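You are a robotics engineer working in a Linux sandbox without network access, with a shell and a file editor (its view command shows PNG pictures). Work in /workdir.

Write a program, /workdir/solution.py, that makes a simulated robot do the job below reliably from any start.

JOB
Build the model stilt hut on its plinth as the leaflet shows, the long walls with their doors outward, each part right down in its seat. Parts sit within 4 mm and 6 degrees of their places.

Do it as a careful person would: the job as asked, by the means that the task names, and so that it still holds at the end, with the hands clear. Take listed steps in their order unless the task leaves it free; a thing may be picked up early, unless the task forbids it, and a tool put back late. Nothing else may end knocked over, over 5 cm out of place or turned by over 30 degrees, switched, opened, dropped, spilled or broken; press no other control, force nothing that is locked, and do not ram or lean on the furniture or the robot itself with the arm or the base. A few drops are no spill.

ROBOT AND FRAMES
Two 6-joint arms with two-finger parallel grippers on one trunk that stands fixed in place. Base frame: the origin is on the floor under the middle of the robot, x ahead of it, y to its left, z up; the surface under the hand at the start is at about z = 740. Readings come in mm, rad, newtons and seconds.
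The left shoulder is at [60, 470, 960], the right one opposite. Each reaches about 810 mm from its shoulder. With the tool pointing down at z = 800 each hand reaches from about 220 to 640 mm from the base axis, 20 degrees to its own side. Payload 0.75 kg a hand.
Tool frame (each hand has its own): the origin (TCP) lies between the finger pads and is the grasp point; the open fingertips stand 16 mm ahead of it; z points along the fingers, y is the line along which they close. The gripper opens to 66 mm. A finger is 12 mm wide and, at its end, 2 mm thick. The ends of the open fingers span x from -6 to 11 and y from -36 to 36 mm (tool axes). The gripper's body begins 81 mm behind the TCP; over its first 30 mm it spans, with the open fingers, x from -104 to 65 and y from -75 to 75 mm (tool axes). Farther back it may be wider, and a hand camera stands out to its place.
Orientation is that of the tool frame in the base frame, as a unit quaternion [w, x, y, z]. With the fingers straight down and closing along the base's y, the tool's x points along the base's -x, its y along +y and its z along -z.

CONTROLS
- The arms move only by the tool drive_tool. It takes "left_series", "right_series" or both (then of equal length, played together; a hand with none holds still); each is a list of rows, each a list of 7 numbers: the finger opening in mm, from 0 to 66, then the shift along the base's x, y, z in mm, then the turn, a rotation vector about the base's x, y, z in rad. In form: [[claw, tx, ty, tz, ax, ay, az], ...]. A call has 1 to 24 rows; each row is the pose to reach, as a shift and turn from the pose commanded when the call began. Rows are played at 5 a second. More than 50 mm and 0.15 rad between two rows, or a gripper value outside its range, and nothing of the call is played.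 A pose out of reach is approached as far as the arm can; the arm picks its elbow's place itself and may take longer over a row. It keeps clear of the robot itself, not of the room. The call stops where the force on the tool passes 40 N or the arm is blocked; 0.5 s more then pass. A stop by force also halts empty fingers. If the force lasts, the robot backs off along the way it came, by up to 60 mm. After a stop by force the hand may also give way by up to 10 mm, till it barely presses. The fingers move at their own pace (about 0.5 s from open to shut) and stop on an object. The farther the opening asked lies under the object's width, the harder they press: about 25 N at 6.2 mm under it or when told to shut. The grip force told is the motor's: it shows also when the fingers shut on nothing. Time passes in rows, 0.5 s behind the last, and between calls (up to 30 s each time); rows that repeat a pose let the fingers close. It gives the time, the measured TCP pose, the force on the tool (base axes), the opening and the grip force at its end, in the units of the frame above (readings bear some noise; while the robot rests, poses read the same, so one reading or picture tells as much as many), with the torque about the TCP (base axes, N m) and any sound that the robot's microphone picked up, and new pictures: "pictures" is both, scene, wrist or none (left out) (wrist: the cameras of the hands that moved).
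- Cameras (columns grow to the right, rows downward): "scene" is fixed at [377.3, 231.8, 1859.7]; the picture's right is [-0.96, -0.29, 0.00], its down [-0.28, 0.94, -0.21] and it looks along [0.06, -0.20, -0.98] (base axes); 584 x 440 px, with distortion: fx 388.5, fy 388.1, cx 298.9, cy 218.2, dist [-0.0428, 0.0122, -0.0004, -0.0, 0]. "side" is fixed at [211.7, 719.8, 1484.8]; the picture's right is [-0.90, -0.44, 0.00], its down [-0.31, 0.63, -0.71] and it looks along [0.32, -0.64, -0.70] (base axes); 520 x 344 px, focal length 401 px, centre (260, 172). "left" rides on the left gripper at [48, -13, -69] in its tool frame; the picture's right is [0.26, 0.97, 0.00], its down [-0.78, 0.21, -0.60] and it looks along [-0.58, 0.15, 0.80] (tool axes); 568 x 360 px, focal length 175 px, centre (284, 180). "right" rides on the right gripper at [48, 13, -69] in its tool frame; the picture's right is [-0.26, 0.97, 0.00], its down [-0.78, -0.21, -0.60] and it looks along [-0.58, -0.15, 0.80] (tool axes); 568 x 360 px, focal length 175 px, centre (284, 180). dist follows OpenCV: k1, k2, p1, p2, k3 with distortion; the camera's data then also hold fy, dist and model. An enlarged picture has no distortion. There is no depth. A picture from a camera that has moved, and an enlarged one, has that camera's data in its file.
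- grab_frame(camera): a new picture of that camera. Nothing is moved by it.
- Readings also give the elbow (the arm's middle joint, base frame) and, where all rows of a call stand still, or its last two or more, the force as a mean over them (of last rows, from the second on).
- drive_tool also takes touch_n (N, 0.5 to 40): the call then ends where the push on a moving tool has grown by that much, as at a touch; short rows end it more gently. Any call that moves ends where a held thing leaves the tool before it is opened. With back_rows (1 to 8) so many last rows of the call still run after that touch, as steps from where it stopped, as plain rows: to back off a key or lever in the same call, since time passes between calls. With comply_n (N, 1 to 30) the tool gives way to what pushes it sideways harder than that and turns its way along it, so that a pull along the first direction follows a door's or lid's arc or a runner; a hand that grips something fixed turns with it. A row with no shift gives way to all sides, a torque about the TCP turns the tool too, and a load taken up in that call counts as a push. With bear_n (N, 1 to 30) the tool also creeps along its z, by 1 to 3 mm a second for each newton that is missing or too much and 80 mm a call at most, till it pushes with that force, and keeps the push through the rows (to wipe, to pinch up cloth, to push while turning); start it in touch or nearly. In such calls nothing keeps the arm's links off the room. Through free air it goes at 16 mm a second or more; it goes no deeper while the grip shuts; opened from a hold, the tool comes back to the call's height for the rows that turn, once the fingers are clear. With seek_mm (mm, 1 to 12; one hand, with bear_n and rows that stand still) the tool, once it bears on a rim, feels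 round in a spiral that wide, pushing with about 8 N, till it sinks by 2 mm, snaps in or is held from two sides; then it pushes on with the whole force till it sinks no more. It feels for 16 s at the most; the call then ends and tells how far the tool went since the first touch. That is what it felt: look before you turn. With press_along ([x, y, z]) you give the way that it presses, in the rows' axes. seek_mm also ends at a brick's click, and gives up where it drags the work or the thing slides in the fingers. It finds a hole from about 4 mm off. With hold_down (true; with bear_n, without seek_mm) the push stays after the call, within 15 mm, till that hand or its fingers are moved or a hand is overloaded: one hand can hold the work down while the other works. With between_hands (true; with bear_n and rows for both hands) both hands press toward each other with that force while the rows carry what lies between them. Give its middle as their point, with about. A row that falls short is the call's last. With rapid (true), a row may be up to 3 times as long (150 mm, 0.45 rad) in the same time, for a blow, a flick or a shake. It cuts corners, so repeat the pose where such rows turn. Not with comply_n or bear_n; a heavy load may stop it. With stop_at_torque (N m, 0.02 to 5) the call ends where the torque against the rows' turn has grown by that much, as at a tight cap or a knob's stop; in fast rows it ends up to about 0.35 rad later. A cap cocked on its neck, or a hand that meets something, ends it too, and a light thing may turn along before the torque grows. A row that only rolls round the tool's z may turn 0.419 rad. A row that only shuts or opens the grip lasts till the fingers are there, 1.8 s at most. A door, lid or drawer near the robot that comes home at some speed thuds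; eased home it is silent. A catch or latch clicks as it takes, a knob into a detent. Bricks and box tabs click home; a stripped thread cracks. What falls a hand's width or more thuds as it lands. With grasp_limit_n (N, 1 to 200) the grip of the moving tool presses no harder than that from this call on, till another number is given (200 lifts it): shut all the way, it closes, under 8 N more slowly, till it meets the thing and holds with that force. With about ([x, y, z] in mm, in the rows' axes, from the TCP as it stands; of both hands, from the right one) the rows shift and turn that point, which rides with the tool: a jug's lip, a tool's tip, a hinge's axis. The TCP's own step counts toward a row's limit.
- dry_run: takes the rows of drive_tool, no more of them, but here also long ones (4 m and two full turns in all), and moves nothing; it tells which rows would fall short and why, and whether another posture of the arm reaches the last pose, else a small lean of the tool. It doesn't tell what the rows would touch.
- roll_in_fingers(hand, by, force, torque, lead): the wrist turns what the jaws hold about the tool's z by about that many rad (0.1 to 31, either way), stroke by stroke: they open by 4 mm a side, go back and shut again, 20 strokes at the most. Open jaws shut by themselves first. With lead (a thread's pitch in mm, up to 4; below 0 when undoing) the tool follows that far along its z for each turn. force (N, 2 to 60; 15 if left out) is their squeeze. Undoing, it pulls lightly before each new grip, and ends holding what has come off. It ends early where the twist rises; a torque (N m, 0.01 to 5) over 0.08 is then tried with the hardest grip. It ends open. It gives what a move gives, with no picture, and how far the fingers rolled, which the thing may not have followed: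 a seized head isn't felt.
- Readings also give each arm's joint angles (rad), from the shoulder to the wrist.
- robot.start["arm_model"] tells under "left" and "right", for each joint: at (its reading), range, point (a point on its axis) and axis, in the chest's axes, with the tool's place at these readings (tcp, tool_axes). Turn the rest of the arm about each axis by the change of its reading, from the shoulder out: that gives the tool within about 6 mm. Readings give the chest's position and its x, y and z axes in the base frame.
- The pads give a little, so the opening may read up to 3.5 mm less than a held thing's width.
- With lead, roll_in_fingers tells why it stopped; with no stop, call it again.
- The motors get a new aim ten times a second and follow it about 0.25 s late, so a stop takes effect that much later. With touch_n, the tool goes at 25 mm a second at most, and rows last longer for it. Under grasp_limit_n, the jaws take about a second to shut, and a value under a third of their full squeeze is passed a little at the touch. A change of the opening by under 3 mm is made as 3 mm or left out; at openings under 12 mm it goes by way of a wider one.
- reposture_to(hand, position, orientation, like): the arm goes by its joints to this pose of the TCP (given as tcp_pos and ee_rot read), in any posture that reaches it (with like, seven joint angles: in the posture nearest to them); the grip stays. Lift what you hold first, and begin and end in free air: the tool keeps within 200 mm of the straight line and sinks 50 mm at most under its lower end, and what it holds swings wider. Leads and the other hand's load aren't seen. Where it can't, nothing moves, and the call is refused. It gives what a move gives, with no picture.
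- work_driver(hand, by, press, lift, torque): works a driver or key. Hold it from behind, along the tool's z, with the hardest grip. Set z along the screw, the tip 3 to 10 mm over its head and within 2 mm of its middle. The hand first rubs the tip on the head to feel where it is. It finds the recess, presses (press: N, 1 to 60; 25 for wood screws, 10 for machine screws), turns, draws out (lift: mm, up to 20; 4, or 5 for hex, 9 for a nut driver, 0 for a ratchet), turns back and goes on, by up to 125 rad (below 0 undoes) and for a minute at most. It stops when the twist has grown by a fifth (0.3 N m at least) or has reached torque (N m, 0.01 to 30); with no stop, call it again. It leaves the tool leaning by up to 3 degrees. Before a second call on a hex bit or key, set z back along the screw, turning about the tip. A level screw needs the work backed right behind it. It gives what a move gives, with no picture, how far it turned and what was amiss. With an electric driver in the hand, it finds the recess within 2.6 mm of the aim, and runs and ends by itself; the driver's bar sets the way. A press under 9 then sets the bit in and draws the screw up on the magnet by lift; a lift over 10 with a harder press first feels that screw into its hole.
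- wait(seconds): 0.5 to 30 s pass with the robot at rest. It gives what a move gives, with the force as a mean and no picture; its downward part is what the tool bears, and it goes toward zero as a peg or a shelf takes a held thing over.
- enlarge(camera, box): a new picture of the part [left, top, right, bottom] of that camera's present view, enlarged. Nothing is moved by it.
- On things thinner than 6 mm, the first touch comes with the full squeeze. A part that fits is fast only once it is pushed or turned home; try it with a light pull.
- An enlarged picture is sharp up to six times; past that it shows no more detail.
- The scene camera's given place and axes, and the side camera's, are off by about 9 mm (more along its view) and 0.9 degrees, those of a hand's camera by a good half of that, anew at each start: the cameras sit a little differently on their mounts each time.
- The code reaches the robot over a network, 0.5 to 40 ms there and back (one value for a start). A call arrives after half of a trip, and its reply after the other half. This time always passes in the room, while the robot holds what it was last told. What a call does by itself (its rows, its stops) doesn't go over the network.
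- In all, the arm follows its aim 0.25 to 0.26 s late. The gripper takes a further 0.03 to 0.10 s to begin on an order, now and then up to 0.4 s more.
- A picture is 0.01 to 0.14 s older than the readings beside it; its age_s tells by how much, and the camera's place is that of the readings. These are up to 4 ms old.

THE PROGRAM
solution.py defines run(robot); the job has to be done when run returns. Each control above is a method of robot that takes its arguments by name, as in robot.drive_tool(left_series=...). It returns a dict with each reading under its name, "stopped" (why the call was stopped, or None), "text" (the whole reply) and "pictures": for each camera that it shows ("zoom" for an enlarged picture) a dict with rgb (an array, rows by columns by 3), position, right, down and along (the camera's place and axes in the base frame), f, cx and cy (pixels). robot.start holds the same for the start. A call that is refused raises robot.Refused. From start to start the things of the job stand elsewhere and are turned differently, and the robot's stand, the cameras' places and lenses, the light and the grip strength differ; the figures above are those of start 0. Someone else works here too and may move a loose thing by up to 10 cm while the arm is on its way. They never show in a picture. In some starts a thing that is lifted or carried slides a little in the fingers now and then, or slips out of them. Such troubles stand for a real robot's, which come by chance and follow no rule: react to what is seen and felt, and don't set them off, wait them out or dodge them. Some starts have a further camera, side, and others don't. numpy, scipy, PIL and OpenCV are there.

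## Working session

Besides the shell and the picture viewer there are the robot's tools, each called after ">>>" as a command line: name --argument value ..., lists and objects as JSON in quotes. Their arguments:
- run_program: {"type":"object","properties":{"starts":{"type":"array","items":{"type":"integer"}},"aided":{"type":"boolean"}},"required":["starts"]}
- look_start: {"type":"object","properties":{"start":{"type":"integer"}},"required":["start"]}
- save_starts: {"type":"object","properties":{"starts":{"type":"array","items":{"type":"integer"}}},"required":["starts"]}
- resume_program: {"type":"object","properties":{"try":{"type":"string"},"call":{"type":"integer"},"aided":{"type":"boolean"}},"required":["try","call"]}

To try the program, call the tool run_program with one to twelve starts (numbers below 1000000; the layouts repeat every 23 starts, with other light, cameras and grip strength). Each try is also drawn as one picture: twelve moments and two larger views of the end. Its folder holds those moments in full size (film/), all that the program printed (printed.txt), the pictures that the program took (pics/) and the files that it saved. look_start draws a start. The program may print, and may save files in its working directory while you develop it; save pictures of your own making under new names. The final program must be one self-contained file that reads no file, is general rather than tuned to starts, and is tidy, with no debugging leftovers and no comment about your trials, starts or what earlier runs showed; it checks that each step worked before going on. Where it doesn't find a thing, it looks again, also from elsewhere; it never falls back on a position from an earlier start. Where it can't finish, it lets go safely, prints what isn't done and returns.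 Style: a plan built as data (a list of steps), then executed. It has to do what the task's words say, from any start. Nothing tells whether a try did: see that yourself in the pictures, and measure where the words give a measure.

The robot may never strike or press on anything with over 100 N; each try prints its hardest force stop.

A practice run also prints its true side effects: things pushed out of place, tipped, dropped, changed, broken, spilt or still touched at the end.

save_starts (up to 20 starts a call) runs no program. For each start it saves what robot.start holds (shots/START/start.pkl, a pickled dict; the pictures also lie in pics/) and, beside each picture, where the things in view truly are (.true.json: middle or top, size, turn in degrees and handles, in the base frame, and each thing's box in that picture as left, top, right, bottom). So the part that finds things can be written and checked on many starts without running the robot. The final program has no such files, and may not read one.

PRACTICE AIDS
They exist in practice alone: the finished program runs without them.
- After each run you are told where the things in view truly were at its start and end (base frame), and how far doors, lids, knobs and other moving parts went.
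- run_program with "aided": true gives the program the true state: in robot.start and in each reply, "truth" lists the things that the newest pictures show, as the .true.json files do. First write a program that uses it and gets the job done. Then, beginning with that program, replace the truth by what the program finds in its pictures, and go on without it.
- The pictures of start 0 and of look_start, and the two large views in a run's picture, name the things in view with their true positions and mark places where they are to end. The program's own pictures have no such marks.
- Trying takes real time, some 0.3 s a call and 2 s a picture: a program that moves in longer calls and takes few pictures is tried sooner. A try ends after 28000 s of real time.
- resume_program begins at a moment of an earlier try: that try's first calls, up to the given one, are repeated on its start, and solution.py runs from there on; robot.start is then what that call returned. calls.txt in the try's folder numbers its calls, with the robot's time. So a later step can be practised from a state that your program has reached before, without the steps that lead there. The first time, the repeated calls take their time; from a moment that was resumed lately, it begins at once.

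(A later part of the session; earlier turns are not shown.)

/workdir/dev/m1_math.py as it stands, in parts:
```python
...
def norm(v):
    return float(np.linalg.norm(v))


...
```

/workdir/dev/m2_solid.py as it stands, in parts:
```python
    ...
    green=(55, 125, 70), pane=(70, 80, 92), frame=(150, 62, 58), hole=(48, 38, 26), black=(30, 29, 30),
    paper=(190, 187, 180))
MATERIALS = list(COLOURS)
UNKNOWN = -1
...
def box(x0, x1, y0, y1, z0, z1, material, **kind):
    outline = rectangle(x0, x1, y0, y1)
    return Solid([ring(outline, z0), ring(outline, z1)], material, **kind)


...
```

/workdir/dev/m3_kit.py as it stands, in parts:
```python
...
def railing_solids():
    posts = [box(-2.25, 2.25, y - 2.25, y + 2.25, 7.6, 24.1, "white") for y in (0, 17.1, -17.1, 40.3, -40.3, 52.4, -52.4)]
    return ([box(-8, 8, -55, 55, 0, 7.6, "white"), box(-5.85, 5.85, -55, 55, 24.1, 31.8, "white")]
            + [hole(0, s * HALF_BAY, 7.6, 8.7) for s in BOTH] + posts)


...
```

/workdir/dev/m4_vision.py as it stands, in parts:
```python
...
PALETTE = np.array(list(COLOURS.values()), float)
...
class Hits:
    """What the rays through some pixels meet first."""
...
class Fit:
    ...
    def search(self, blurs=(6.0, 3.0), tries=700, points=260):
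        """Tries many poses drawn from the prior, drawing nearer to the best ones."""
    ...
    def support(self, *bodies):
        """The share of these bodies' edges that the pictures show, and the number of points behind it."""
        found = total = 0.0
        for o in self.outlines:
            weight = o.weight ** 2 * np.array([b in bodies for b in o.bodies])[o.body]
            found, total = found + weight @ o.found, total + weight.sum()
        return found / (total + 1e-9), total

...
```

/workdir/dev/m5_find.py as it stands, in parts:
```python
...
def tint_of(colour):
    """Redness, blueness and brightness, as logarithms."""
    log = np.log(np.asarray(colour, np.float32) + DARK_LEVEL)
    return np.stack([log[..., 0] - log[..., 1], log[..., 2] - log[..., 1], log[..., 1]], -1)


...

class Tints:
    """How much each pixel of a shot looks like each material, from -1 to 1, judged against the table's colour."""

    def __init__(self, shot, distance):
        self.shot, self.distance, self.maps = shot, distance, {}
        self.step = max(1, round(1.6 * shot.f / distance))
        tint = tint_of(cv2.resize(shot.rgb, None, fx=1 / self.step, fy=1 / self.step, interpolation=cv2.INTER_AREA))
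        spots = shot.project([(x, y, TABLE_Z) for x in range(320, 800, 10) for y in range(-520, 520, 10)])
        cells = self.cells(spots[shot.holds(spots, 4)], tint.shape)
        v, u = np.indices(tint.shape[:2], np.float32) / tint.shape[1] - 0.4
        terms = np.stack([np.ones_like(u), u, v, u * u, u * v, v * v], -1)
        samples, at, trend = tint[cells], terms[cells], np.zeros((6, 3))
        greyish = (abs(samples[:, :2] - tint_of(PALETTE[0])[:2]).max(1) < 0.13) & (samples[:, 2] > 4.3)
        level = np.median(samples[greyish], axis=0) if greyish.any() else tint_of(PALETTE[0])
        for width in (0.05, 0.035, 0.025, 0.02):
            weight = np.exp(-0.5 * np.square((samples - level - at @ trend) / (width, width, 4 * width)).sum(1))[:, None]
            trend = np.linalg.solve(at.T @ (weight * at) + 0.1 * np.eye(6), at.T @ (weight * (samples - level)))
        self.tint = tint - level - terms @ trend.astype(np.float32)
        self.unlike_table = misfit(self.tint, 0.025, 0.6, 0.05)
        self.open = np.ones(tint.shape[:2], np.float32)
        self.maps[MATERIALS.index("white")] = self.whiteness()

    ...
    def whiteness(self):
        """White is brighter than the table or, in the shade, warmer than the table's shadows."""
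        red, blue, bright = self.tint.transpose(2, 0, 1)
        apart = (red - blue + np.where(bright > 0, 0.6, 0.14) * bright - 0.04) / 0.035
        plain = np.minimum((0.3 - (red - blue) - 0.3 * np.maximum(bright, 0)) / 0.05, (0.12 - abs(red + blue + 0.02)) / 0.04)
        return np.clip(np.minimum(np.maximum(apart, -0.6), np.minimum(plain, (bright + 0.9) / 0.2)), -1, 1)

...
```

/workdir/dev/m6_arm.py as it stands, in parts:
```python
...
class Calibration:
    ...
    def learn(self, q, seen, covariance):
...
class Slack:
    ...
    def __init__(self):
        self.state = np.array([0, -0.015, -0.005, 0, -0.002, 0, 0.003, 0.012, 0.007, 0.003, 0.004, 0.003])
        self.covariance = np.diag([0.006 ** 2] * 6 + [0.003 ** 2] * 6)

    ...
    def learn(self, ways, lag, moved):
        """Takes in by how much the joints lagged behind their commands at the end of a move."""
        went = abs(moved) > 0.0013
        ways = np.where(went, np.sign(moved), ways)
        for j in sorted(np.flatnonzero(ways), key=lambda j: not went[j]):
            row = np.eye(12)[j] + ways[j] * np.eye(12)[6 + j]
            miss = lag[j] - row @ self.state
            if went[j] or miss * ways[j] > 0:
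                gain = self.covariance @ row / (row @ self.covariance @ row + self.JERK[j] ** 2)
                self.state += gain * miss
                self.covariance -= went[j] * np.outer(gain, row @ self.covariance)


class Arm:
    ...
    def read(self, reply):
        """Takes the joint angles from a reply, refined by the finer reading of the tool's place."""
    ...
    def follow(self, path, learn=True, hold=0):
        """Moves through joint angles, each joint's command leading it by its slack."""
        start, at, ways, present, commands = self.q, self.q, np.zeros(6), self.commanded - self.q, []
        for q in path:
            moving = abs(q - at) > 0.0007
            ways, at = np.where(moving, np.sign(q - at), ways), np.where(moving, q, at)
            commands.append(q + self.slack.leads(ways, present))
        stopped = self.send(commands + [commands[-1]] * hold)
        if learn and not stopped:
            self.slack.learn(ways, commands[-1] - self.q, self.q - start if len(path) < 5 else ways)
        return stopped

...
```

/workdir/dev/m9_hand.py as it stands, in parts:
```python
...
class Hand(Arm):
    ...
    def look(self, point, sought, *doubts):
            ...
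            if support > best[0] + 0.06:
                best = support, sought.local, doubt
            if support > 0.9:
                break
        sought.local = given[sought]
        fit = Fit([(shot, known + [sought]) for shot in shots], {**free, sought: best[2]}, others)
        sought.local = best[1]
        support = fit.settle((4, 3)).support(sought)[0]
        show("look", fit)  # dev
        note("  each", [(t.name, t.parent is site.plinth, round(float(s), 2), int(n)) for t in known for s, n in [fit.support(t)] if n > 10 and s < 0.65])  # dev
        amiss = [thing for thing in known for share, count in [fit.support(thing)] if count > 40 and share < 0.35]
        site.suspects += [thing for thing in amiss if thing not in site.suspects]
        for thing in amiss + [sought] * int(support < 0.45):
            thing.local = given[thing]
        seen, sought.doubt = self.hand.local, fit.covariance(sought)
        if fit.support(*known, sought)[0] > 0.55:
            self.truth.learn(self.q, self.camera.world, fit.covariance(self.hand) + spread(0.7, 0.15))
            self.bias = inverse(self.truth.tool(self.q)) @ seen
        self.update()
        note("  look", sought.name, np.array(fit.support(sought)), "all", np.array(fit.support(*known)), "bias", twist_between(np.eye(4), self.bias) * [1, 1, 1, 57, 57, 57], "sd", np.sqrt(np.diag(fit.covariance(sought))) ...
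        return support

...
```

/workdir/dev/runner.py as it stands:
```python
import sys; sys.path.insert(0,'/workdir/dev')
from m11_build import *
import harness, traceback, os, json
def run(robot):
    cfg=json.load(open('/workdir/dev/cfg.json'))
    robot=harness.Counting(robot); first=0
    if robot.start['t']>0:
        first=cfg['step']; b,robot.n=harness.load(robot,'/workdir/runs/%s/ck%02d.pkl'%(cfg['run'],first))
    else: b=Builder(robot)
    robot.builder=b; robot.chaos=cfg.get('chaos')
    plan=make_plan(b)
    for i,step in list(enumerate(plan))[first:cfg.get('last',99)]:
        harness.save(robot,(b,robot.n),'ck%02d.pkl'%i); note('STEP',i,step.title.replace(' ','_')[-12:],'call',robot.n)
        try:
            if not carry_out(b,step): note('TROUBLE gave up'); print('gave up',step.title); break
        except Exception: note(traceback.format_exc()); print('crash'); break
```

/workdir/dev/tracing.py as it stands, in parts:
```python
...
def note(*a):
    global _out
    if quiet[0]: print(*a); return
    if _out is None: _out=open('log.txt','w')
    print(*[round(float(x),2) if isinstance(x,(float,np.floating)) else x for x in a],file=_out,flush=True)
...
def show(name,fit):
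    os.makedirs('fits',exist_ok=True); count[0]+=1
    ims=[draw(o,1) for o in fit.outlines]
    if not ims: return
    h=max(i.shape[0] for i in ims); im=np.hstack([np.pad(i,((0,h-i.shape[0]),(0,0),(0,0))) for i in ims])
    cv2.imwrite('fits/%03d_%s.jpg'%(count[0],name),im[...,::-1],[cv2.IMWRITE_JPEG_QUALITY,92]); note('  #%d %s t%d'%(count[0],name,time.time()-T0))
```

```bash
cd /workdir && cat dev/m10_choose.py
```

```text
from m9_hand import *
# ---------------------------------------------------------------- choosing how to carry a part

Carry = collections.namedtuple("Carry", "cost hand part grasp entry width place seat")
NO_CARRY = Carry(np.inf, *[None] * 7)
RELAY_COST, AWKWARD = 3.0, 8.0
FLAG_FOOT = np.r_[FLAG_SOCKET, PLINTH_TOP]


def cheapest(carries):
    return min(carries, key=lambda carry: carry.cost, default=NO_CARRY)


def carry_by(cost, hand, part, grasps, row, place, seat=None):
    return Carry(cost, hand, part, grasps.tools[row], grasps.entries[row], grasps.widths[row], place, seat)


@functools.cache
def upright_grasps(kind):
    return Grasps.of(kind, [STANDING]).suited(STANDING)


def grasps_between(kind, first, second):
    """The grasps that take a part as it lies at a first pose and put it down as at a second."""
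    if max(lean_of(first), lean_of(second)) < 8 * DEG:
        return upright_grasps(kind)
    return Grasps.of(kind, [first, second], 0.5).suited(first, 0.5).suited(second)


@functools.cache
def stopovers(kind):
    """The resting poses from which a part can be stood upright, with the carries that takes and the grasps for the first."""
    found, waiting = [(STANDING, 0, upright_grasps(kind))], dict(enumerate(RESTS[kind][1:]))
    for goal, carries, _ in found:
        for i, rest in list(waiting.items()):
            grasps = grasps_between(kind, rest, goal)
            if len(grasps):
                found.append((waiting.pop(i), carries + 1, grasps.varied()))
    return found


@functools.cache
def seating_tools():
    """For each seat, the tool poses in the plinth's frame that the hut leaves room for at its turn, and their costs."""
    plinth = Body("plinth", SHAPES["plinth"], upright(500, 0, TABLE_Z))
    built, found = [plinth], []
    for stage in leaflet_stages():
        relief = Relief(built)
        for seat in stage:
            grasps, variants = upright_grasps(seat.kind), np.array(seat.variants[:1 if seat.kind == "stilt" else 2])
            tools = (variants[:, None] @ grasps.tools).reshape(-1, 4, 4)
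            fingers = placed_fingers(plinth.world @ tools, np.tile(np.minimum(grasps.widths + 5, WIDEST), len(variants)))
            lift = np.maximum(relief.lift(fingers, 2, 1.0), relief.lift(placed(plinth.world @ tools, PALM_POINTS[1]), 8, 4))
            found.append((seat, tools[lift <= seat.spare], (np.tile(grasps.costs, len(variants)) + 0.5 * (lift > 0))[lift <= seat.spare]))
        built += [Body(seat.kind, SHAPES[seat.kind], seat.place, plinth) for seat in stage]
    return found


def dragged(place, point, shift):
    """Where the plinth ends up when one of its points is dragged by a shift; it rubs on the table at its corners."""
    for _ in range(10):
        swing = np.cross(UP, place[:3, :3] @ point)
        turn = swing @ shift / 10 / (SHAPES["plinth"].radius ** 2 + swing @ swing)
        place = pose(place[:3, 3] + shift / 10 - turn * swing, rot_z(turn) @ place[:3, :3])
    return place


def in_place(origin, place, share):
    """Whether the plinth is within this share of how far it may be moved and turned."""
    gap = gap_between(origin, place)
    return norm(gap[:3]) < 50 * share and abs(gap[5]) < 30 * DEG * share


def ways_back(origin, place, share):
    shifts = (rot_z(heading * DEG) @ (length, 0, 0) for length in range(15, 131, 10) for heading in range(0, 360, 12))
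    return [shift for shift in shifts if in_place(origin, dragged(place, FLAG_FOOT, shift), share)]


class Planner:
    def __init__(self, site, hands):
        self.site, self.hands, self.whim = site, hands, 0.0
        self.random = np.random.default_rng(0)

    def takes(self, part, rest, relief, askew):
        """For each hand that has any, the priced grasps that take a part from where it is and can put it down in a resting pose."""
        grasps = grasps_between(part.name, part.world, rest)
        if askew:
            grasps = grasps.joined([grasps.askew(part.world, s * lean * DEG, s * twist * DEG)
                                    for lean, twist in ((10, 0), (18, 0), (0, 14), (0, 26)) for s in BOTH])
        costs = {hand: rate_tools(hand, relief, part.world @ grasps.entries, grasps.widths + 9, 30)[0] for hand in self.hands if len(grasps)}
        return {hand: grasps.priced(cost + self.whim * self.random.random(len(cost))) for hand, cost in costs.items() if np.isfinite(cost).any()}

    def seatings(self, hand, relief, seat, tools, widths, caution=1.0):
        """For each of some grasps: the cost of seating a part with it, the variant of the seat, and the height to let go at."""
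        tools = (self.site.plinth.world @ np.array(seat.variants))[:, None] @ tools
        rated = rate_tools(hand, relief, tools.reshape(-1, 4, 4), np.tile(widths + 5, len(tools)), seat.depth + 12, seat.spare, caution)
        costs, lifts = (a.reshape(len(tools), -1) for a in rated)
        variants = costs.argmin(0)
        return costs.min(0), variants, lifts[variants, np.arange(len(variants))]

    def finals(self, seat, relief):
        """For each hand that has any, the priced grasps with which it can fill a seat."""
        grasps = upright_grasps(seat.kind)
        finals = {hand: grasps.priced(self.seatings(hand, relief, seat, grasps.tools, grasps.widths)[0]) for hand in self.hands}
        return {hand: grasps.varied() for hand, grasps in finals.items() if len(grasps)}

    def free_places(self, part, rest, avoid=(), on_plinth=False):
        """Poses in which a part could rest on the table or on the plinth, well clear of all else."""
        base, low, high = ((shifted(self.site.plinth.world, PLINTH_TOP * UP), (-85, -80), (85, 80)) if on_plinth
                           else (self.site.table.world, (-280, -480), (120, 480)))
        x, y, yaw = self.random.uniform((*low, -math.pi), (*high, math.pi), (12000, 3)).T
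        middle = apply(rest, part.shape.centre) * (1, 1, 0) + (0, 0, TABLE_Z)
        places = base @ poses_of(np.c_[x, y, 0 * x], Rotation.from_rotvec(np.outer(yaw, UP)).as_matrix()) @ shifted(rest, -middle)
        relief = Relief([thing for thing in self.site.things if thing is not part] + list(avoid))
        points = np.vstack([part.shape.start[::3], 0.4 * part.shape.start[::8] + 0.6 * part.shape.middle])
        return places[relief.heights(placed(places, points), 12).max(1) < base[2, 3] + 1][:3000]

    def best_at(self, places, relief, options):
        """For each place, the cheapest of the hands' grasps there: its cost, hand and row. Without a relief only reach counts."""
        best = np.full((3, len(places)), np.inf)
        for hand, grasps in options.items():
            tools = places[:, None] @ grasps.tools
            costs = strain(hand, tools) + grasps.costs
            rows = np.nonzero(np.isfinite(costs) & (costs <= np.sort(costs, axis=1)[:, :6][:, -1:]))
            if relief and len(rows[0]):
                costs[:] = np.inf
                costs[rows] = grasps.costs[rows[1]] + rate_tools(hand, relief, tools[rows], grasps.widths[rows[1]] + 9, 30)[0]
            better = costs.min(1) < best[0]
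            best[:, better] = np.array([costs.min(1), np.full(len(places), self.hands.index(hand)), costs.argmin(1)])[:, better]
        return best

    def relay(self, part, places, relief, takes, later, gives):
        """The best carry that puts a part down where, in a later relief, a hand can take it with one of the grasps that it gives on with."""
        rough = self.best_at(places, None, takes)[0] + self.best_at(places, None, gives)[0]
        places = places[np.argsort(rough)[:min(150, np.isfinite(rough).sum())]]
        first, second = self.best_at(places, relief, takes), self.best_at(places, later, gives)
        costs = first[0] + second[0]
        if not np.isfinite(costs).any():
            return NO_CARRY
        i = costs.argmin()
        hand = self.hands[int(first[1, i])]
        return carry_by(costs[i], hand, part, takes[hand], int(first[2, i]), places[i])

    def relays(self, part, relief, finals, askew, limit=np.inf, avoid=()):
        """The best carry under a limit of cost that begins to stand a part where a hand can take it with a final grasp."""
        best, last = NO_CARRY, min(grasps.costs.min() for grasps in finals.values())
        for rest, carries, onward in stopovers(part.name)[:1 if lean_of(part.world) < 8 * DEG else None]:
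            gives, later = ({hand: onward for hand in self.hands}, last + 2 * RELAY_COST * carries) if carries else (finals, 0)
            takes = {hand: grasps.varied() for hand, grasps in self.takes(part, rest, relief, askew).items()}
            least = sum(min((grasps.costs.min() for grasps in side.values()), default=np.inf) for side in (takes, gives))
            if least + later + RELAY_COST < min(limit, best.cost):
                carry = self.relay(part, self.free_places(part, rest, avoid), relief, takes, relief, gives)
                best = cheapest([best, carry._replace(cost=carry.cost + later + RELAY_COST)])
        return best

    def toward(self, seat, parts):
        """The best next carry toward filling a seat with one of these parts."""
        best, reliefs = NO_CARRY, {part: self.hands[0].relief(part) for part in parts}
        for askew in (False, True):
            for part, relief in reliefs.items():
                for hand, grasps in self.takes(part, STANDING, relief, askew).items():
                    costs, variants, _ = self.seatings(hand, relief, seat, grasps.tools, grasps.widths)
                    row = (costs + grasps.costs).argmin()
                    best = cheapest([best, carry_by(costs[row] + grasps.costs[row], hand, part, grasps, row, seat.variants[variants[row]], seat)])
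            for part, relief in reliefs.items() if best.cost > RELAY_COST + 1 else ():
                finals = self.finals(seat, relief)
                if finals:
                    best = cheapest([best, self.relays(part, relief, finals, askew, best.cost)])
            if best.cost < AWKWARD:
                break
        return best

    def aside(self, part, avoid=()):
        """The best carry that takes a part off where it is."""
        finals = {hand: upright_grasps(part.name).varied() for hand in self.hands}
        avoid = [*avoid, Body(part.name, part.shape, part.world)]
        return self.relays(part, self.hands[0].relief(part), finals, True, avoid=avoid)

    def awkward_seats(self, seats):
        """Plays the building through on the map: the seats that would be hard to fill, with the parts and things there by then."""
        site, things, found = self.site, self.site.things, []
        site.things = list(things)
        for seat in seats:
            parts = [part for part in site.named(seat.kind) if part in things]
            carry = self.toward(seat, parts)
            if parts and carry.cost > AWKWARD:
                found.append((seat, parts, list(site.things), carry.cost))
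            site.things = [thing for thing in site.things if thing is not (carry.part or next(iter(parts), None))]
            site.things.append(Body(seat.kind, SHAPES[seat.kind], seat.place, site.plinth))
        site.things = things
        return found

    def ready(self, seat, part, things):
        """The best carry that lays a part ready for a time when these things stand there, and the best one by way of the plinth."""
        relief, later = self.hands[0].relief(part), Relief([thing for thing in things if thing is not part] + [PLATFORM])
        takes = {hand: grasps.varied() for hand, grasps in self.takes(part, STANDING, relief, True).items()}
        finals = self.finals(seat, later)
        onward = {hand: upright_grasps(part.name).varied() for hand in finals if hand not in takes}
        return (self.relay(part, self.free_places(part, STANDING), relief, takes, later, finals),
                self.relay(part, self.free_places(part, STANDING, on_plinth=True), relief, takes, relief, onward))

    def refuge(self, hand):
        """The best free place for what a hand holds."""
        part, relief, options = hand.held, hand.relief(), []
        for rest in RESTS[part.name]:
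            places = self.free_places(part, rest)[:400]
            costs = rate_tools(hand, relief, places @ inverse(part.local), np.full(len(places), hand.width + 9), 45, 10.0)[0]
            costs += 3 * (rest is not STANDING) + np.linalg.norm(places[:, :2, 3] - part.middle[:2], axis=1) / 200
            options.append((costs.min(), places[costs.argmin()]))
        cost, place = min(options, key=lambda option: option[0])
        if np.isinf(cost):
            raise Trouble(f"there is no place to put the {part.name} down")
        return place

    def pointings(self, point, backs, opening, rise):
        """Hands and tool poses, the best first, that have the fingertips at a point, or so far back from it."""
        tools = np.concatenate([pointing_at(point) @ pose((0, 0, -back)) for back in backs])
        relief, away = self.hands[0].relief(), np.repeat(backs, len(POINTINGS)) / 60
        costs = [rate_tools(hand, relief, tools, np.full(len(tools), opening), rise)[0] + away for hand in self.hands]
        costs = np.ravel(costs) + (0.5 + self.whim) * self.random.random(2 * len(tools))
        return [(self.hands[i // len(tools)], tools[i % len(tools)]) for i in np.argsort(costs)[:min(16, np.isfinite(costs).sum())]]

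    # ---- the plinth's place

    def reach_cost(self, place, labels):
        """The cost of the most awkward of some seats with the plinth at a place."""
        return max(min((np.maximum(strain(hand, place @ tools), strain(hand, raised(place @ tools, seat.depth + 12))) + costs).min()
                       for hand in self.hands) for seat, tools, costs in seating_tools() if seat.label in labels)

    def handles(self, thing):
        """For each hand, the grasps by which it can drag the plinth at a thing, each with the point that it pulls at."""
        grasps, relief = upright_grasps(thing.name), self.hands[0].relief(thing)
        grasps = grasps.priced(placed(thing.world @ grasps.tools, PAD_MIDDLE[None])[:, 0, 2] / 15 - (TABLE_Z + PLINTH_TOP) / 15)
        return {hand: grasps.priced(rate_tools(hand, relief, thing.world @ grasps.tools, grasps.widths + 9, 30)[0]) for hand in self.hands}

    def haul_by(self, thing, handles, point, shift):
        """The best of the handles at a point of the plinth for dragging it by a shift."""
        hauls = []
        for hand, grasps in handles.items():
            tools = thing.world @ grasps.tools
            there = np.linalg.norm((placed(tools, PAD_MIDDLE[None])[:, 0] - apply(self.site.plinth.world, point))[:, :2], axis=1) < 12
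            tools[:, :3, 3] += shift
            grasps = grasps.priced(np.where(there, np.maximum(strain(hand, tools), strain(hand, raised(tools, 30))), np.inf))
            if len(grasps):
                hauls.append(carry_by(grasps.costs.min(), hand, thing, grasps, grasps.costs.argmin(), (point, shift)))
        return cheapest(hauls)

    def swept(self, point, shift):
        """Where the plinth passes, with some room round it, as a point of it is dragged by a shift."""
        return [Body("room", SWEPT, dragged(self.site.plinth.world, point, share * shift)) for share in (0.5, 1.0)]

    def nearer(self, origin, labels):
        """The haul that best brings some seats within easy reach, if one is worth making and can be made good again."""
        plinth, site = self.site.plinth, self.site
        best, handles = NO_CARRY._replace(cost=min(self.reach_cost(plinth.world, labels), 20.0) - 1.0), self.handles(plinth)
        for length, peg, heading in itertools.product((21, 42, 64, 85, 105), BOAT_PEGS + STAIR_PEGS, range(120, 241, 10)):
            point, shift = np.r_[peg, PLINTH_TOP], rot_z(heading * DEG) @ (length, 0, 0)
            place, room = dragged(plinth.world, point, shift), self.swept(point, shift)[-1]
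            cost = 4.0 * (not in_place(origin, place, 0.9)) + abs(gap_between(origin, place)[5])
            cost += 0.4 * sum(common_area(room, thing) > 0 for thing in site.named(*KIT))
            if (cost + 2.4 < best.cost and not any(common_area(room, thing) for thing in site.named("rack", "leaflet"))
                    and apply(inverse(site.table.world), room.corners)[:, 0].min() > SHAPES["table"].low[0] - 10):
                haul = self.haul_by(plinth, handles, point, shift)
                cost += 0.15 * haul.cost + self.reach_cost(place, labels) - 1.0
                if cost < best.cost and (in_place(origin, place, 0.9) or ways_back(origin, place, 0.72)):
                    best = haul._replace(cost=cost)
        return best if best.hand else NO_CARRY

    def homeward(self, origin, flag):
        """The haul by the flagpole that best takes the plinth back toward where it stood."""
        handles, place = self.handles(flag), self.site.plinth.world
        hauls = (self.haul_by(flag, handles, FLAG_FOOT, shift) for shift in ways_back(origin, place, 0.72) or ways_back(origin, place, 0.9))
        return cheapest(haul._replace(cost=haul.cost + norm(haul.place[1]) / 20) for haul in hauls if haul.hand)
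```

```bash
cd /workdir && cat dev/m11_build.py; cat dev/harness.py dev/tracing.py dev/brief.sh dev/zm.py
```

```text
from m10_choose import *
# ---------------------------------------------------------------- the job

TOUR = [((380, 300, 960), -30, 0, 0), ((420, 120, 950), -45, 25, 80), ((470, 200, 960), 0, 30, -100),
        ((400, 60, 950), -80, 30, 0), ((450, 250, 950), -20, 20, 160)]
SEARCH = [((480, 260, 960), 0, 0, 0), ((480, 260, 960), -90, 0, 0), ((400, 330, 960), 90, 0, 0), ((330, 230, 1000), -40, 0, 180),
          ((470, 60, 1000), -60, 25, 90)]
TALLEST = TABLE_Z + 125


class Builder:
    def __init__(self, robot):
        self.site = Site(robot)
        self.hands = [Hand(self.site, name) for name in ("left", "right")]
        self.planner, self.stages = Planner(self.site, self.hands), leaflet_stages()
        self.seats, self.hauled, self.laid = [seat for stage in self.stages for seat in stage], np.eye(4), 0

    def use(self, hand):
        for other in self.hands:
            if other is not hand:
                other.park()
        return hand

    @property
    def loose(self):
        return [part for part in self.site.named(*KIT) if part.parent is not self.site.plinth]

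    # ---- finding out where things are

    def survey(self):
        for hand in self.hands:
            hand.repost(hand.joints(hand.parking))
        self.site.things.clear()
        self.site.first_survey()
        return True

    def calibrate(self, hand):
        self.use(hand).travel(hand.aimed((400, 330, 1000), -20, 0, 0))
        sightings = 0
        for opening in (30, WIDEST):
            hand.set_opening(opening)
            self.site.sight_fingers(hand)
        for view in TOUR:
            hand.travel(hand.aimed(*view))
            sightings += self.site.sight_room(hand)
        return sightings >= 3

    def go_to_see(self, part):
        """Takes a hand to where its camera has a good and new view of a part; tells which, if any."""
        def worth(option):
            hand, tool = option
            camera = Frame(tool @ hand.camera.local)
            shown = Outline(Shot(self.site.lenses[hand.name], camera), [part], self.site.things).weight.sum()
            return shown * min(norm(camera.world[:3, 3] - hand.camera.world[:3, 3]), 70)

        top = np.r_[part.middle[:2], max(part.corners[:, 2].max() + 30, TALLEST)]
        hand, tool = max(self.planner.pointings(top, (0, 40, 90, 150), 50, 10), key=worth, default=(None, None))
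        if hand:
            self.use(hand).travel(tool, 50)
        return hand

    def examine(self):
        """Takes a close look at the doubtful parts and forgets those that aren't there."""
        for part in [part for part in self.loose if not part.sure]:
            hand = self.go_to_see(part)
            note("== examine", part.name, part.world[:3, 3])  # dev
            if hand and not hand.behold(part, part.middle, 5.0):
                note("  refuted")  # dev
                self.site.forget(part)
                self.site.refuted.append(part)

    def take_stock(self):
        """Brings the map up to date: from above and then, for what that doesn't show, with the hands' cameras."""
        site = self.site
        self.use(None)
        tints = site.panorama("scene", site.scene)
        site.follow_plinth(tints)
        site.check(tints)
        site.suspects = [thing for thing in site.suspects if thing.parent is site.plinth]
        for _ in range(3):
            site.complete(tints)
            refuted = len(site.refuted)
            self.examine()
            if len(site.refuted) == refuted:
                break
        for hand, view in itertools.product(self.hands, SEARCH):
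            if not site.whole:
                tool = hand.aimed(*view)
                self.use(hand).travel(lifted(hand, tool, max(hand.intrusion(hand.relief(), tool[None], 12, WIDEST)[0] + 30, 0)), WIDEST)
                note("== search", hand.name, view)  # dev
                if site.sight_room(hand):
                    site.complete(site.panorama(hand.name, Frame(hand.camera.world)), hand.fingers)
                    self.examine()
        site.refuted.clear()
        return site.whole

    def empty_hands(self):
        for hand in self.hands:
            hand.set_squeeze(FIRM)
            hand.relax()
            if hand.held:
                hand.feel_down(self.planner.refuge(hand))
            elif hand.opening < hand.width - 2:
                hand.set_opening(hand.width + 8)

    def regroup(self):
        self.empty_hands()
        self.take_stock()

    def find_parts(self):
        self.take_stock()
        return True

    # ---- moving the plinth

    @property
    def origin(self):
        """Where the plinth would stand had the robot not moved it."""
        return self.site.plinth.world @ inverse(self.hauled)

    def clearances(self, rooms, but=()):
        """Carries that take loose parts out of these rooms."""
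        parts = [part for part in self.loose if part.parent is None and part not in but and any(common_area(part, room) for room in rooms)]
        parts.sort(key=lambda part: min(norm(part.middle - room.middle) for room in rooms))
        return (self.planner.aside(part, rooms) for part in parts)

    def drag(self, haul):
        hand, thing, (point, shift), plinth = self.use(haul.hand), haul.part, haul.place, self.site.plinth
        note("== HAUL", hand.name, "cost", haul.cost, "tilt", lean_of(-haul.grasp) / DEG, point, shift, plinth.world[:3, 3], yaw_of(plinth.world) / DEG)  # dev
        hand.close_on(thing, haul.grasp, haul.width, 7.0 if thing is plinth else overlap(thing, thing.world @ haul.grasp))
        origin, before, grip_at = self.origin, plinth.world, hand.hand.world[:3, 3]
        try:
            hand.haul(shift)
        finally:
            plinth.local = dragged(before, point, (hand.hand.world[:3, 3] - grip_at) * (1, 1, 0))
            self.hauled = inverse(origin) @ plinth.world
        hand.let_go(thing)
        self.take_stock()
        self.hauled = inverse(origin) @ plinth.world
        note("  hauled", gap_between(self.origin, plinth.world) * [1, 1, 1, 57, 57, 57])  # dev

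    def draw_plinth_near(self):
        haul = self.planner.nearer(self.origin, {seat.label for seat in self.seats if not seat.part})
        if np.isinf(haul.cost):
            return True
        carries = list(self.clearances(self.planner.swept(*haul.place)))
        if not carries:
            self.drag(haul)
        elif np.isfinite(cheapest(carries).cost):
            self.make(cheapest(carries))
        else:
            raise Trouble("there is no room to draw the plinth nearer")
        return False

    def lay_ready(self):
        """Moves a part early if the hut would later be in the way of taking it or passing it on; tells whether none is left."""
        for seat, parts, things, cost in self.planner.awkward_seats(self.in_order(self.stages))[:4 * (self.laid < 5)]:
            at_once, by_plinth = (cheapest(carries) for carries in zip(*(self.planner.ready(seat, part, things) for part in parts)))
            note("== ready", seat.label, cost, at_once.cost, by_plinth.cost)  # dev
            if min(at_once.cost, by_plinth.cost + RELAY_COST) < cost - 1:
                self.laid += 1
                if at_once.cost > by_plinth.cost + RELAY_COST:
                    self.make(by_plinth)
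                    at_once = self.planner.ready(seat, by_plinth.part, things)[0]
                if np.isfinite(at_once.cost):
                    self.make(at_once)
                return False
        return True

    def return_plinth(self):
        if in_place(self.origin, self.site.plinth.world, 0.94):
            return True
        haul = self.planner.homeward(self.origin, self.seats[-1].part)
        if np.isinf(haul.cost):
            raise Trouble("the plinth can't be taken back")
        self.drag(haul)
        return False

    # ---- seating parts

    def guided(self, seat, variant):
        """A seat's place, shifted and turned as the parts that guide it are seen to stand."""
        if not seat.guides:
            return self.site.plinth.world @ variant
        given = np.array([(x, y, variant[2, 3] + seat.depth) for _, (x, y) in seat.guides])
        seen = np.array([apply(guide.part.local @ inverse(guide.part.home), point) for (guide, _), point in zip(seat.guides, given)])
        turn = rot_z(math.asin(np.cross(unit(given[1] - given[0]), unit(seen[1] - seen[0]))[2]))
        return self.site.plinth.world @ pose((seen.mean(0) - turn @ given.mean(0)) * (1, 1, 0), turn) @ variant

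    def insert(self, hand, seat, variant):
        """Sinks the held part into its seat, as deep as the fingers have room for, and lets go once it is seen to be in."""
        part, opening = hand.held, Opening(seat)
        feet = np.array([apply(inverse(variant), (x, y, variant[2, 3])) for _, (x, y) in seat.guides] or [(0, 0, 0)])
        mouth = lambda: raised(self.guided(seat, variant), seat.depth)
        for _ in range(5):
            hand.bring(mouth())
            tool = hand.holding(self.guided(seat, variant))[None]
            (cost,), (lift,) = rate_tools(hand, hand.relief(), tool, np.array([hand.width + 5]), seat.depth + 8, seat.spare, 0.4)
            if np.isinf(cost):
                raise Trouble(f"there is no room to seat the {seat.label} as it is held")
            hand.align(mouth, feet, 0.8)
            hand.set_squeeze(SOFT if seat.tippy else FIRM)
            place, stop = self.guided(seat, variant), opening.inside if seat.tippy else lift
            felt = hand.peck(place, feet, opening)
            if felt < opening.inside + 1.5 and not seat.tippy:
                felt = hand.sink(raised(place @ pose(opening.likeliest()), lift), feet, 1.5 * (lift == 0)) + lift
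            hand.check_hold((0.3, 0.5), (2, 4))
            seen = apply(inverse(self.guided(seat, variant)) @ part.world, feet)
            note("  rests", felt, "seen", (seen - feet).round(1).tolist(), "lift", lift)  # dev
            if max(felt, seen[:, 2].max()) < max(stop + 2, 0.45 * seat.depth):
                break
            hand.rise(seat.depth - felt + 10)
            hand.set_squeeze(FIRM)
        else:
            raise Trouble(f"the {seat.label} doesn't go in")
        if stop > lift:
            hand.sink(raised(place @ pose(opening.likeliest()), lift + 0.5), feet, 0.0, seat.push)
        hand.release()
        part.parent, part.local, part.home, seat.part = self.site.plinth, variant, variant, part
        self.settle(hand, seat)

    def burdens(self, seat):
        """The filled seats whose parts are guided by this one's or lie over it."""
        return [other for other in self.seats if other.part and (
            seat in dict(other.guides) or other.place[2, 3] > seat.place[2, 3] and common_area(seat.part, other.part) > 400)]

    def unseat(self, seat):
        """Takes the part of a seat, and those on it, for loose ones again."""
        while self.burdens(seat):
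            self.unseat(self.burdens(seat)[0])
        seat.part.attach(None)
        seat.part.sure, seat.part = False, None

    def judge(self, hand, seat):
        """Looks at a seated part: how far it is off sideways and how far it stands proud, as shares of what may be."""
        part = seat.part
        part.local = part.home
        support = hand.look(part.middle, part, spread(0.7, 0.7, 1, 1), spread(1, 1.5, 6, 4), spread(5, 8, 8, 10))
        off = abs(twist_between(part.home, part.local)) / (2.2, 2.2, 1.8, 3 * DEG, 3 * DEG, 3 * DEG)
        off[5] *= part.name != "stilt"
        note("  seated", support, twist_between(part.home, part.local) * [1, 1, 1, 57, 57, 57])  # dev
        return (off[[0, 1, 5]].max(), off[2:5].max()) if support > 0.45 else (np.inf, np.inf)

    def settle(self, hand, seat):
        """Makes sure, from a second side if in doubt, that a part is right down in its seat; presses it home or takes it for loose."""
        part = seat.part
        for leniency, second in ((1.0, False), (1.2, True), (1.4, False), (1.6, True)):
            if second:
                hand = self.go_to_see(part) or hand
            sideways, proud = self.judge(hand, seat)
            if max(sideways, proud) < leniency:
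                return
            if leniency == 1.2 and sideways < 1.6 and not seat.tippy:
                top = apply(part.world, (0, 0, seat.top))
                for hand, tool in self.planner.pointings(top + 5 * UP, (0,), 0, 20)[:1]:
                    self.use(hand).press(part, inverse(part.world) @ raised(tool, -5))
        self.unseat(seat)
        raise Trouble(f"the {seat.label} isn't right in its seat")

    def follow_up(self):
        """Sees to the things that a look has found amiss."""
        site = self.site
        if any(thing.parent is not site.plinth for thing in site.suspects if thing in site.things):
            note("== suspects", [thing.name for thing in site.suspects])  # dev
            self.take_stock()
        for seat in self.seats[::-1]:
            if seat.part in site.suspects and not self.burdens(seat):
                note("== suspect", seat.label)  # dev
                hand = self.go_to_see(seat.part)
                if hand:
                    self.settle(hand, seat)
        site.suspects.clear()

    def in_order(self, stages):
        """The empty seats of these steps of the leaflet, the farther ones of each first."""
        return [seat for stage in stages for seat in sorted(stage, key=lambda seat: -(self.site.plinth.world @ seat.place)[0, 3]) if not seat.part]

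    def next_carry(self):
        """The carry that best furthers the leaflet's first unfinished step; what lies on other things goes first."""
        planner, loose = self.planner, self.loose
        seats = next(seats for stage in self.stages if (seats := self.in_order([stage])))
        fitting = lambda seat, parts: [part for part in parts if part.name == seat.kind]
        litter = [part for part in loose if part.parent is None and part.corners[:, 2].min() > TABLE_Z + 8
                  or common_area(part, self.site.plinth) > 150]
        litter.sort(key=lambda part: -part.middle[2])
        wanted = [part for seat in seats for part in fitting(seat, loose)]
        hemmed = [part for part in wanted if not planner.takes(part, STANDING, self.hands[0].relief(part), False)]
        around = lambda parts: [Body("room", CLEARING, upright(*part.middle[:2], TABLE_Z)) for part in parts]
        options = itertools.chain(
            (planner.toward(seat, litter) for seat in seats if len(litter) == 1 and fitting(seat, litter)),
            (planner.aside(part) for part in litter),
            (planner.toward(seat, fitting(seat, loose)) for seat in seats),
            self.clearances(around(hemmed), wanted), self.clearances([HANDOVER] + around(wanted), wanted))
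        return next((carry for carry in options if np.isfinite(carry.cost)), NO_CARRY)

    def make(self, carry):
        hand = self.use(carry.hand)
        note("==", carry.seat.label if carry.seat else "RELAY " + carry.part.name, hand.name, "cost", carry.cost, "tilt", lean_of(-carry.grasp) / DEG, "at", carry.grasp[:3, 3], "" if np.allclose(carry.grasp, carry.entry) else "LEANED", "t", max(h.reply["t"] for h in self.hands))  # dev
        hand.pick(carry.part, carry.grasp, carry.entry, carry.width)
        if carry.seat:
            self.insert(hand, carry.seat, carry.place)
        else:
            hand.put_down(carry.place)

    def build(self, count):
        """Makes one carry toward having so many parts in their seats; tells whether they are."""
        seated = lambda: sum(seat.part is not None for seat in self.seats) >= count
        if not seated():
            carry = self.next_carry()
            if carry.hand:
                self.make(carry)
            elif self.draw_plinth_near():
                raise Trouble(f"no part can be brought to the place of the {self.in_order(self.stages)[0].label}")
        self.follow_up()
        return seated()

    def inspect(self):
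        """Looks once more at all that lies on top; tells whether the hut is whole."""
        if not self.build(len(self.seats)):
            return False
        for seat in self.seats:
            if not self.burdens(seat):
                hand = self.go_to_see(seat.part)
                note("== inspect", seat.label)  # dev
                if hand:
                    self.settle(hand, seat)
        return True

    def finish(self):
        self.empty_hands()
        self.use(None)
        return True


Step = collections.namedtuple("Step", "title act arguments")


def make_plan(builder):
    """The steps of the job; each one's act tells whether it is done, and is repeated till it is."""
    plan = [Step("look over the table", builder.survey, ())]
    plan += [Step(f"find out where the {hand.name} hand truly is", builder.calibrate, (hand,)) for hand in builder.hands]
    plan += [Step("find all the parts", builder.find_parts, ()), Step("draw the plinth within reach", builder.draw_plinth_near, ()),
             Step("lay awkward parts ready", builder.lay_ready, ())]
    plan += [Step(f"seat part {i + 1} ({seat.kind})", builder.build, (i + 1,)) for i, seat in enumerate(builder.seats)]
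    return plan + [Step("put the plinth back", builder.return_plinth, ()), Step("inspect the hut", builder.inspect, ()),
                   Step("take the hands clear", builder.finish, ())]


def carry_out(builder, step):
    """Repeats a step till it is done, regrouping after any trouble; tells whether it got done."""
    troubles, shaken = 0, False
    for _ in range(30):
        try:
            if shaken:
                builder.regroup()
            shaken, builder.planner.whim = False, 0.3 * troubles
            if step.act(*step.arguments):
                return True
        except (Trouble, builder.site.robot.Refused) as trouble:
            print(f"{step.title}: {trouble}")
            note("TROUBLE", trouble)  # dev
            troubles, shaken = troubles + 1, bool(builder.site.named("plinth"))
            if troubles > 8:
                break
    return False


def run(robot):
    builder = Builder(robot)
    plan = make_plan(builder)
    for i, step in enumerate(plan):
        if not carry_out(builder, step):
            carry_out(builder, plan[-1])
            print("Not done:", "; ".join(left.title for left in plan[i:-1] or plan[-1:]))
            return
    print("The hut is built.")
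"dev runner with checkpoints"
import pickle, glob, os, traceback, time, json
import m3_kit, tracing
class P(pickle.Pickler):
    def persistent_id(s,o):
        if o is s.robot: return 'robot'
        for k,v in m3_kit.SHAPES.items():
            if o is v: return 'shape:'+k
class U(pickle.Unpickler):
    def persistent_load(s,i): return s.robot if i=='robot' else m3_kit.SHAPES[i[6:]]
def save(robot,obj,name):
    with open(name,'wb') as f: p=P(f); p.robot=robot; p.dump(obj)
def load(robot,name):
    with open(name,'rb') as f: u=U(f); u.robot=robot; return u.load()
class Counting:
    "wraps the robot, counts calls"
    def __init__(s,robot,n=0): s._r=robot; s.n=n; s.start=robot.start; s.Refused=robot.Refused; s.truth=robot.start.get('truth')
    def __getattr__(s,k):
        f=getattr(s._r,k)
        def g(**a):
            s.n+=1; r=f(**a); record(s,k,a,r); s.truth=r.get('truth',s.truth)
            if r.get('stopped') or 'sound' in r.get('text','') or 'heard' in r.get('text',''): tracing.note('! call',s.n,k,repr(r.get('stopped')),'|',' / '.join(l for l in r['text'].split('\n') if not l.startswith(('left_','right_','chest','t:')))[:300])
            return r
        return g

def record(s,k,a,r):
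    keep={n:(v.tolist() if hasattr(v,'tolist') else v) for n,v in r.items() if n.startswith(('left_','right_')) or n in('t','stopped')}
    b=getattr(s,'builder',None) if 'builder' in s.__dict__ else None
    st={h.name:dict(command=h.command.tolist(),slack=h.slack.state.tolist(),held=h.held and h.held.name) for h in b.hands} if b else None
    with open('calls.jsonl','a') as f: f.write(json.dumps([s.n,k,a,keep,st])+'\n')
import numpy as np, cv2, os, time
np.set_printoptions(suppress=True,precision=2,linewidth=200)
_out=None; count=[0]; T0=time.time(); quiet=[False]
def note(*a):
    global _out
    if quiet[0]: print(*a); return
    if _out is None: _out=open('log.txt','w')
    print(*[round(float(x),2) if isinstance(x,(float,np.floating)) else x for x in a],file=_out,flush=True)
def draw(o,k):
    im=cv2.resize(o.shot.rgb,None,fx=k,fy=k,interpolation=cv2.INTER_CUBIC).copy()
    for p,f,s in zip(o.pixel,getattr(o,'found',np.ones(len(o.body))),o.signed):
        c=((0,255,0) if s else (0,255,255)) if f>.5 else ((255,0,0) if s else (255,0,255)); q=(p+.5)*k-.5
        cv2.circle(im,(int(round(q[0]*8)),int(round(q[1]*8))),6,c,-1,shift=3)
    return im
def show(name,fit):
    os.makedirs('fits',exist_ok=True); count[0]+=1
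    ims=[draw(o,1) for o in fit.outlines]
    if not ims: return
    h=max(i.shape[0] for i in ims); im=np.hstack([np.pad(i,((0,h-i.shape[0]),(0,0),(0,0))) for i in ims])
    cv2.imwrite('fits/%03d_%s.jpg'%(count[0],name),im[...,::-1],[cv2.IMWRITE_JPEG_QUALITY,92]); note('  #%d %s t%d'%(count[0],name,time.time()-T0))
#!/bin/bash
# brief.sh rundir [first step] [last step] : short view of the log
grep -E "^==|^STEP|rests|seated|pressed|Error|TROUBLE|line [0-9]+|^!|refuted|gone" $1/log.txt | sed -E 's/ at \[[^]]*\]//; s/ guides \[\]//; s/ lift 0.0//; s/\[ +/[/g; s/ +\]/]/g; s/\| t:.*//' | cut -c1-150 | awk -v a=${2:-0} -v b=${3:-99} '/^STEP/{s=$2; if(s>=a&&s<=b) printf "\n%s c%s",$2,$NF;next} s>=a&&s<=b {gsub(/ +/," "); printf " |%s",$0} END{print ""}'
"zm.py out cols scale run ids... : montage of the zoom halves of fit overlays"
import sys,glob,cv2,numpy as np
out,cols,k,run=sys.argv[1],int(sys.argv[2]),float(sys.argv[3]),sys.argv[4]; ims=[]
for a in sys.argv[5:]:
    if not a.rstrip('wb').isdigit(): run=a; continue
    im=cv2.imread(glob.glob('runs/%s*/fits/%03d_*'%(run,int(a.rstrip('wb'))))[0]); h,w=im.shape[:2]
    if w>1000 and 'look' in glob.glob('runs/%s*/fits/%03d_*'%(run,int(a.rstrip('wb'))))[0]: im=im[:360,:568] if a.endswith('w') else im[:,568:]
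    im=cv2.resize(im,None,fx=k,fy=k,interpolation=cv2.INTER_CUBIC if k>1 else cv2.INTER_AREA); cv2.putText(im,a,(4,16),0,.55,(255,0,255),2); ims.append(im)
H=max(i.shape[0] for i in ims); W=max(i.shape[1] for i in ims); ims=[np.pad(i,((0,H-i.shape[0]),(0,W-i.shape[1]),(0,0))) for i in ims]
ims+=[0*ims[0]]*(-len(ims)%cols); cv2.imwrite('v/'+out,np.vstack([np.hstack(ims[i:i+cols]) for i in range(0,len(ims),cols)]),[cv2.IMWRITE_JPEG_QUALITY,90])
```

```bash
cd /workdir && cat dev/t40.py dev/t41.py; ls runs | tail -15; wc -l runs/*/calls.jsonl
```

```text
"joint-level view of recorded calls"
import sys,json; sys.path.insert(0,'/workdir/dev')
from m6_arm import *
np.set_printoptions(suppress=True,precision=1,linewidth=220)
def rows(run,name):
    side=1 if name=='left' else -1; K=Kinematics(side); sh=pose((60,470*side,960)); out=[]
    for l in open('runs/%s/calls.jsonl'%run):
        n,k,a,r,st=json.loads(l)
        if k!='drive_tool' or name+'_series' not in a: continue
        c=np.array(st[name]['command']); row=np.array(a[name+'_series'][-1]); c=pose(c[:3,3]+row[1:4],rot(row[4:])@c[:3,:3])
        qc=K.backward(inverse(sh)@c); q=np.delete(r[name+'_joint angles'],2)
        w,x,y,z=r[name+'_ee_rot']; T=pose(r[name+'_tcp_pos'],Rotation.from_quat([x,y,z,w]).as_matrix())
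        miss=gap_between(sh@K.forward(q),T); wt=1/np.array([.1]*3+[.0013]*3); J=K.jacobian(q); S=J*wt[:,None]
        q=q+np.linalg.solve(S.T@S+np.eye(6)/.0007**2,S.T@(miss*wt))
        tau=J.T@np.r_[r[name+'_contact_force'],1000*np.array(r[name+'_torque'])]
        out.append(dict(n=n,rows=len(a[name+'_series']),qc=qc,q=q,tau=tau,slack=np.array(st[name]['slack']),T=T,c=c,t=r['t'],w=r[name+'_grip_width'],held=st[name]['held']))
    return out
if __name__=='__main__':
    R=rows(sys.argv[1],sys.argv[2]); lo,hi=int(sys.argv[3]),int(sys.argv[4])
    for a,b in zip(R,R[1:]):
        if lo<=b['n']<=hi: print(b['n'],b['rows'],'dc',(1e3*(b['qc']-a['qc'])).round().astype(int),'dq',(1e3*(b['q']-a['q'])).round().astype(int),'lag',(1e3*(b['qc']-b['q'])).round().astype(int),'tq/K',(-1e3*b['tau']/STIFFNESS).round().astype(int),'est',(1e3*b['slack'][[1,7,2,8,4,10]]).round().astype(int))
    print(R[-1]['q'])
import sys,json; sys.path.insert(0,'/workdir/dev')
from t40 import *
def full(run,name):
    K=Kinematics(1 if name=='left' else -1); R={r['n']:r for r in rows(run,name)}
    for l in open('runs/%s/calls.jsonl'%run):
        n,k,a,r,st=json.loads(l)
        if n in R:
            b=R[n]; tool,axes,piv=K.links(b['q']); F=np.array(r[name+'_contact_force']); T=np.array(r[name+'_torque'])
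            b['tau']=np.r_[-np.cross(axes[:3],piv[3]-piv[:3])@F/1000,-axes[3:]@T]; b['J']=K.jacobian(b['q']); b['F']=F; b['Tq']=T
    return list(R.values())
if __name__=='__main__':
    R=full(sys.argv[1],sys.argv[2]); lo,hi=int(sys.argv[3]),int(sys.argv[4]); KK=np.array([43,200,227,10,37,10.4]); I=lambda v:' '.join('%3d'%round(x) for x in v)
    for a,b in zip(R,R[1:]):
        dev=b['tau']/KK-(b['qc']-b['q'])
        if lo<=b['n']<=hi: print(b['n'],'dc',I(1e3*(b['qc']-a['qc'])[[1,2,4]]),'|dq',I(1e3*(b['q']-a['q'])),'|lag',I(1e3*(b['qc']-b['q'])))
031_start7
032_start16
032_start4
033_start1
033_start2
034_start2
034_start9
035_start2
036_start2
037_start2
038_start2
039_start9
040_start9
041_start9
042_start9
    76 runs/039_start9/calls.jsonl
    76 runs/040_start9/calls.jsonl
    75 runs/041_start9/calls.jsonl
   227 total
```

```bash
cd /workdir && mkdir -p bak/r042 && cp dev/m*.py bak/r042/ && python3 - <<'E'
import re
def sub(f,a,b,n=1):
    s=open(f).read(); assert s.count(a)>=1,(f,a); open(f,'w').write(s.replace(a,b) if n==0 else s.replace(a,b,n))
sub('dev/m2_solid.py',"    paper=(190, 187, 180))","    paper=(190, 187, 180), shaded=(160, 158, 156))")
sub('dev/m3_kit.py','''7.6, 24.1, "white") for y in''','''7.6, 24.1, "shaded") for y in''')
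sub('dev/m3_kit.py','''[box(-8, 8, -55, 55, 0, 7.6, "white"), box(-5.85, 5.85, -55, 55, 24.1, 31.8, "white")]''','''[box(-5.85, 5.85, -55, 55, 24.1, 31.8, "white"), box(-8, 8, -55, 55, 0, 7.6, "shaded")]''')
sub('dev/m5_find.py','''self.maps[MATERIALS.index("white")] = self.whiteness()''','''self.maps[MATERIALS.index("white")] = self.maps[MATERIALS.index("shaded")] = self.whiteness()''')
sub('dev/m5_find.py','''class Tints:
''','''def hue_vote(shot, body, others):
    """From -1 to 1: whether the pixels that a body would cover have its hue rather than that of what lies behind it."""
    others = [other for other in others if other is not body]
    columns, rows = np.mgrid[3:shot.size[0]:6, 3:shot.size[1]:6].reshape(2, -1)
    with_it, without = (Hits(shot, bodies, np.c_[columns, rows]) for bodies in ([body] + others, others))
    colours = cv2.blur(shot.rgb, (3, 3))[rows, columns]
    seen, own, behind = (tint_of(c)[:, :2] for c in (colours, PALETTE[with_it.material], PALETTE[without.material]))
    fair = (colours.max(1) > 45) & (colours.max(1) < 250) & with_it.drawn
    rest = fair & (with_it.body > 0)
    seen = seen - (np.median((seen - own)[rest], axis=0) if rest.any() else 0)
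    telling = fair & (with_it.body == 0) & (without.material != UNKNOWN) & (np.linalg.norm(own - behind, axis=1) > 0.2)
    votes = np.sign(np.square(seen - behind).sum(1) - np.square(seen - own).sum(1))[telling]
    return votes.sum() / (len(votes) + 15)


class Tints:
''')
sub('dev/m9_hand.py','''        show("look", fit)  # dev
''','''        vote = hue_vote(shots[1], sought, others)
        support *= vote > -0.45
        show("look", fit)  # dev
''')
sub('dev/m9_hand.py','''note("  look", sought.name, np.array(fit.support(sought)),''','''note("  look", sought.name, np.array(fit.support(sought)), "vote", vote,''')
sub('dev/m6_arm.py','''        start, at, ways, present, commands = self.q, self.q, np.zeros(6), self.commanded - self.q, []
        for q in path:
            moving = abs(q - at) > 0.0007
            ways, at = np.where(moving, np.sign(q - at), ways), np.where(moving, q, at)
''','''        start, at, turned_at, ways, present, commands = self.q, self.q, self.q, np.zeros(6), self.commanded - self.q, []
        for q in path:
            moving = abs(q - at) > 0.0007
            turned_at = np.where(moving & (ways * (q - at) < 0), at, turned_at)
            ways, at = np.where(moving, np.sign(q - at), ways), np.where(moving, q, at)
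''')
sub('dev/m6_arm.py','''            self.slack.learn(ways, commands[-1] - self.q, self.q - start if len(path) < 5 else ways)''','''            moved = np.where(turned_at == start, self.q - start, (at - turned_at) * (abs(at - turned_at) > 0.015))
            self.slack.learn(ways, commands[-1] - self.q, moved)''')
sub('dev/m6_arm.py','''went = abs(moved) > 0.0013''','''went = abs(moved) > 0.002''')
sub('dev/m6_arm.py','''0.003, 0.012, 0.007, 0.003, 0.004, 0.003])''','''0.003, 0.014, 0.007, 0.003, 0.004, 0.003])''')
E
cat > dev/build.py <<'E'
"concatenates the modules into one self-contained file"
import re,glob,sys
parts=[]
for f in sorted(glob.glob('/workdir/dev/m[0-9]*_*.py'),key=lambda f:int(re.search(r'/m(\d+)_',f).group(1))):
    lines=[l for l in open(f).read().split('\n') if not re.match(r'from m\d+_\w+ import \*',l) and not l.rstrip().endswith('# dev')]
    parts.append('\n'.join(lines).strip('\n'))
head=open('/workdir/dev/head.txt').read()
open(sys.argv[1] if len(sys.argv)>1 else '/workdir/solution.py','w').write(head+'\n\n\n'.join(parts)+'\n')
E
cat > dev/head.txt <<'E'
"""Builds the model stilt hut on its plinth, in the order of the leaflet.

The kit's shapes are fitted to the pictures, which gives a map of the table, the true poses of the hands and the way
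a part sits in the fingers. The plan (make_plan) is a list of steps. Each step checks its own result and, after any
trouble, is begun again from a fresh look at the table.
"""
E
python3 dev/build.py /tmp/sol.py && python3 -c "import ast;ast.parse(open('/tmp/sol.py').read())" && wc /tmp/sol.py && grep -n "note(\|show(" /tmp/sol.py; cp dev/runner.py solution.py; echo '{"run":"034_start9","step":18,"last":19}' > dev/cfg.json
```

```text
  2663  16795 139611 /tmp/sol.py
```

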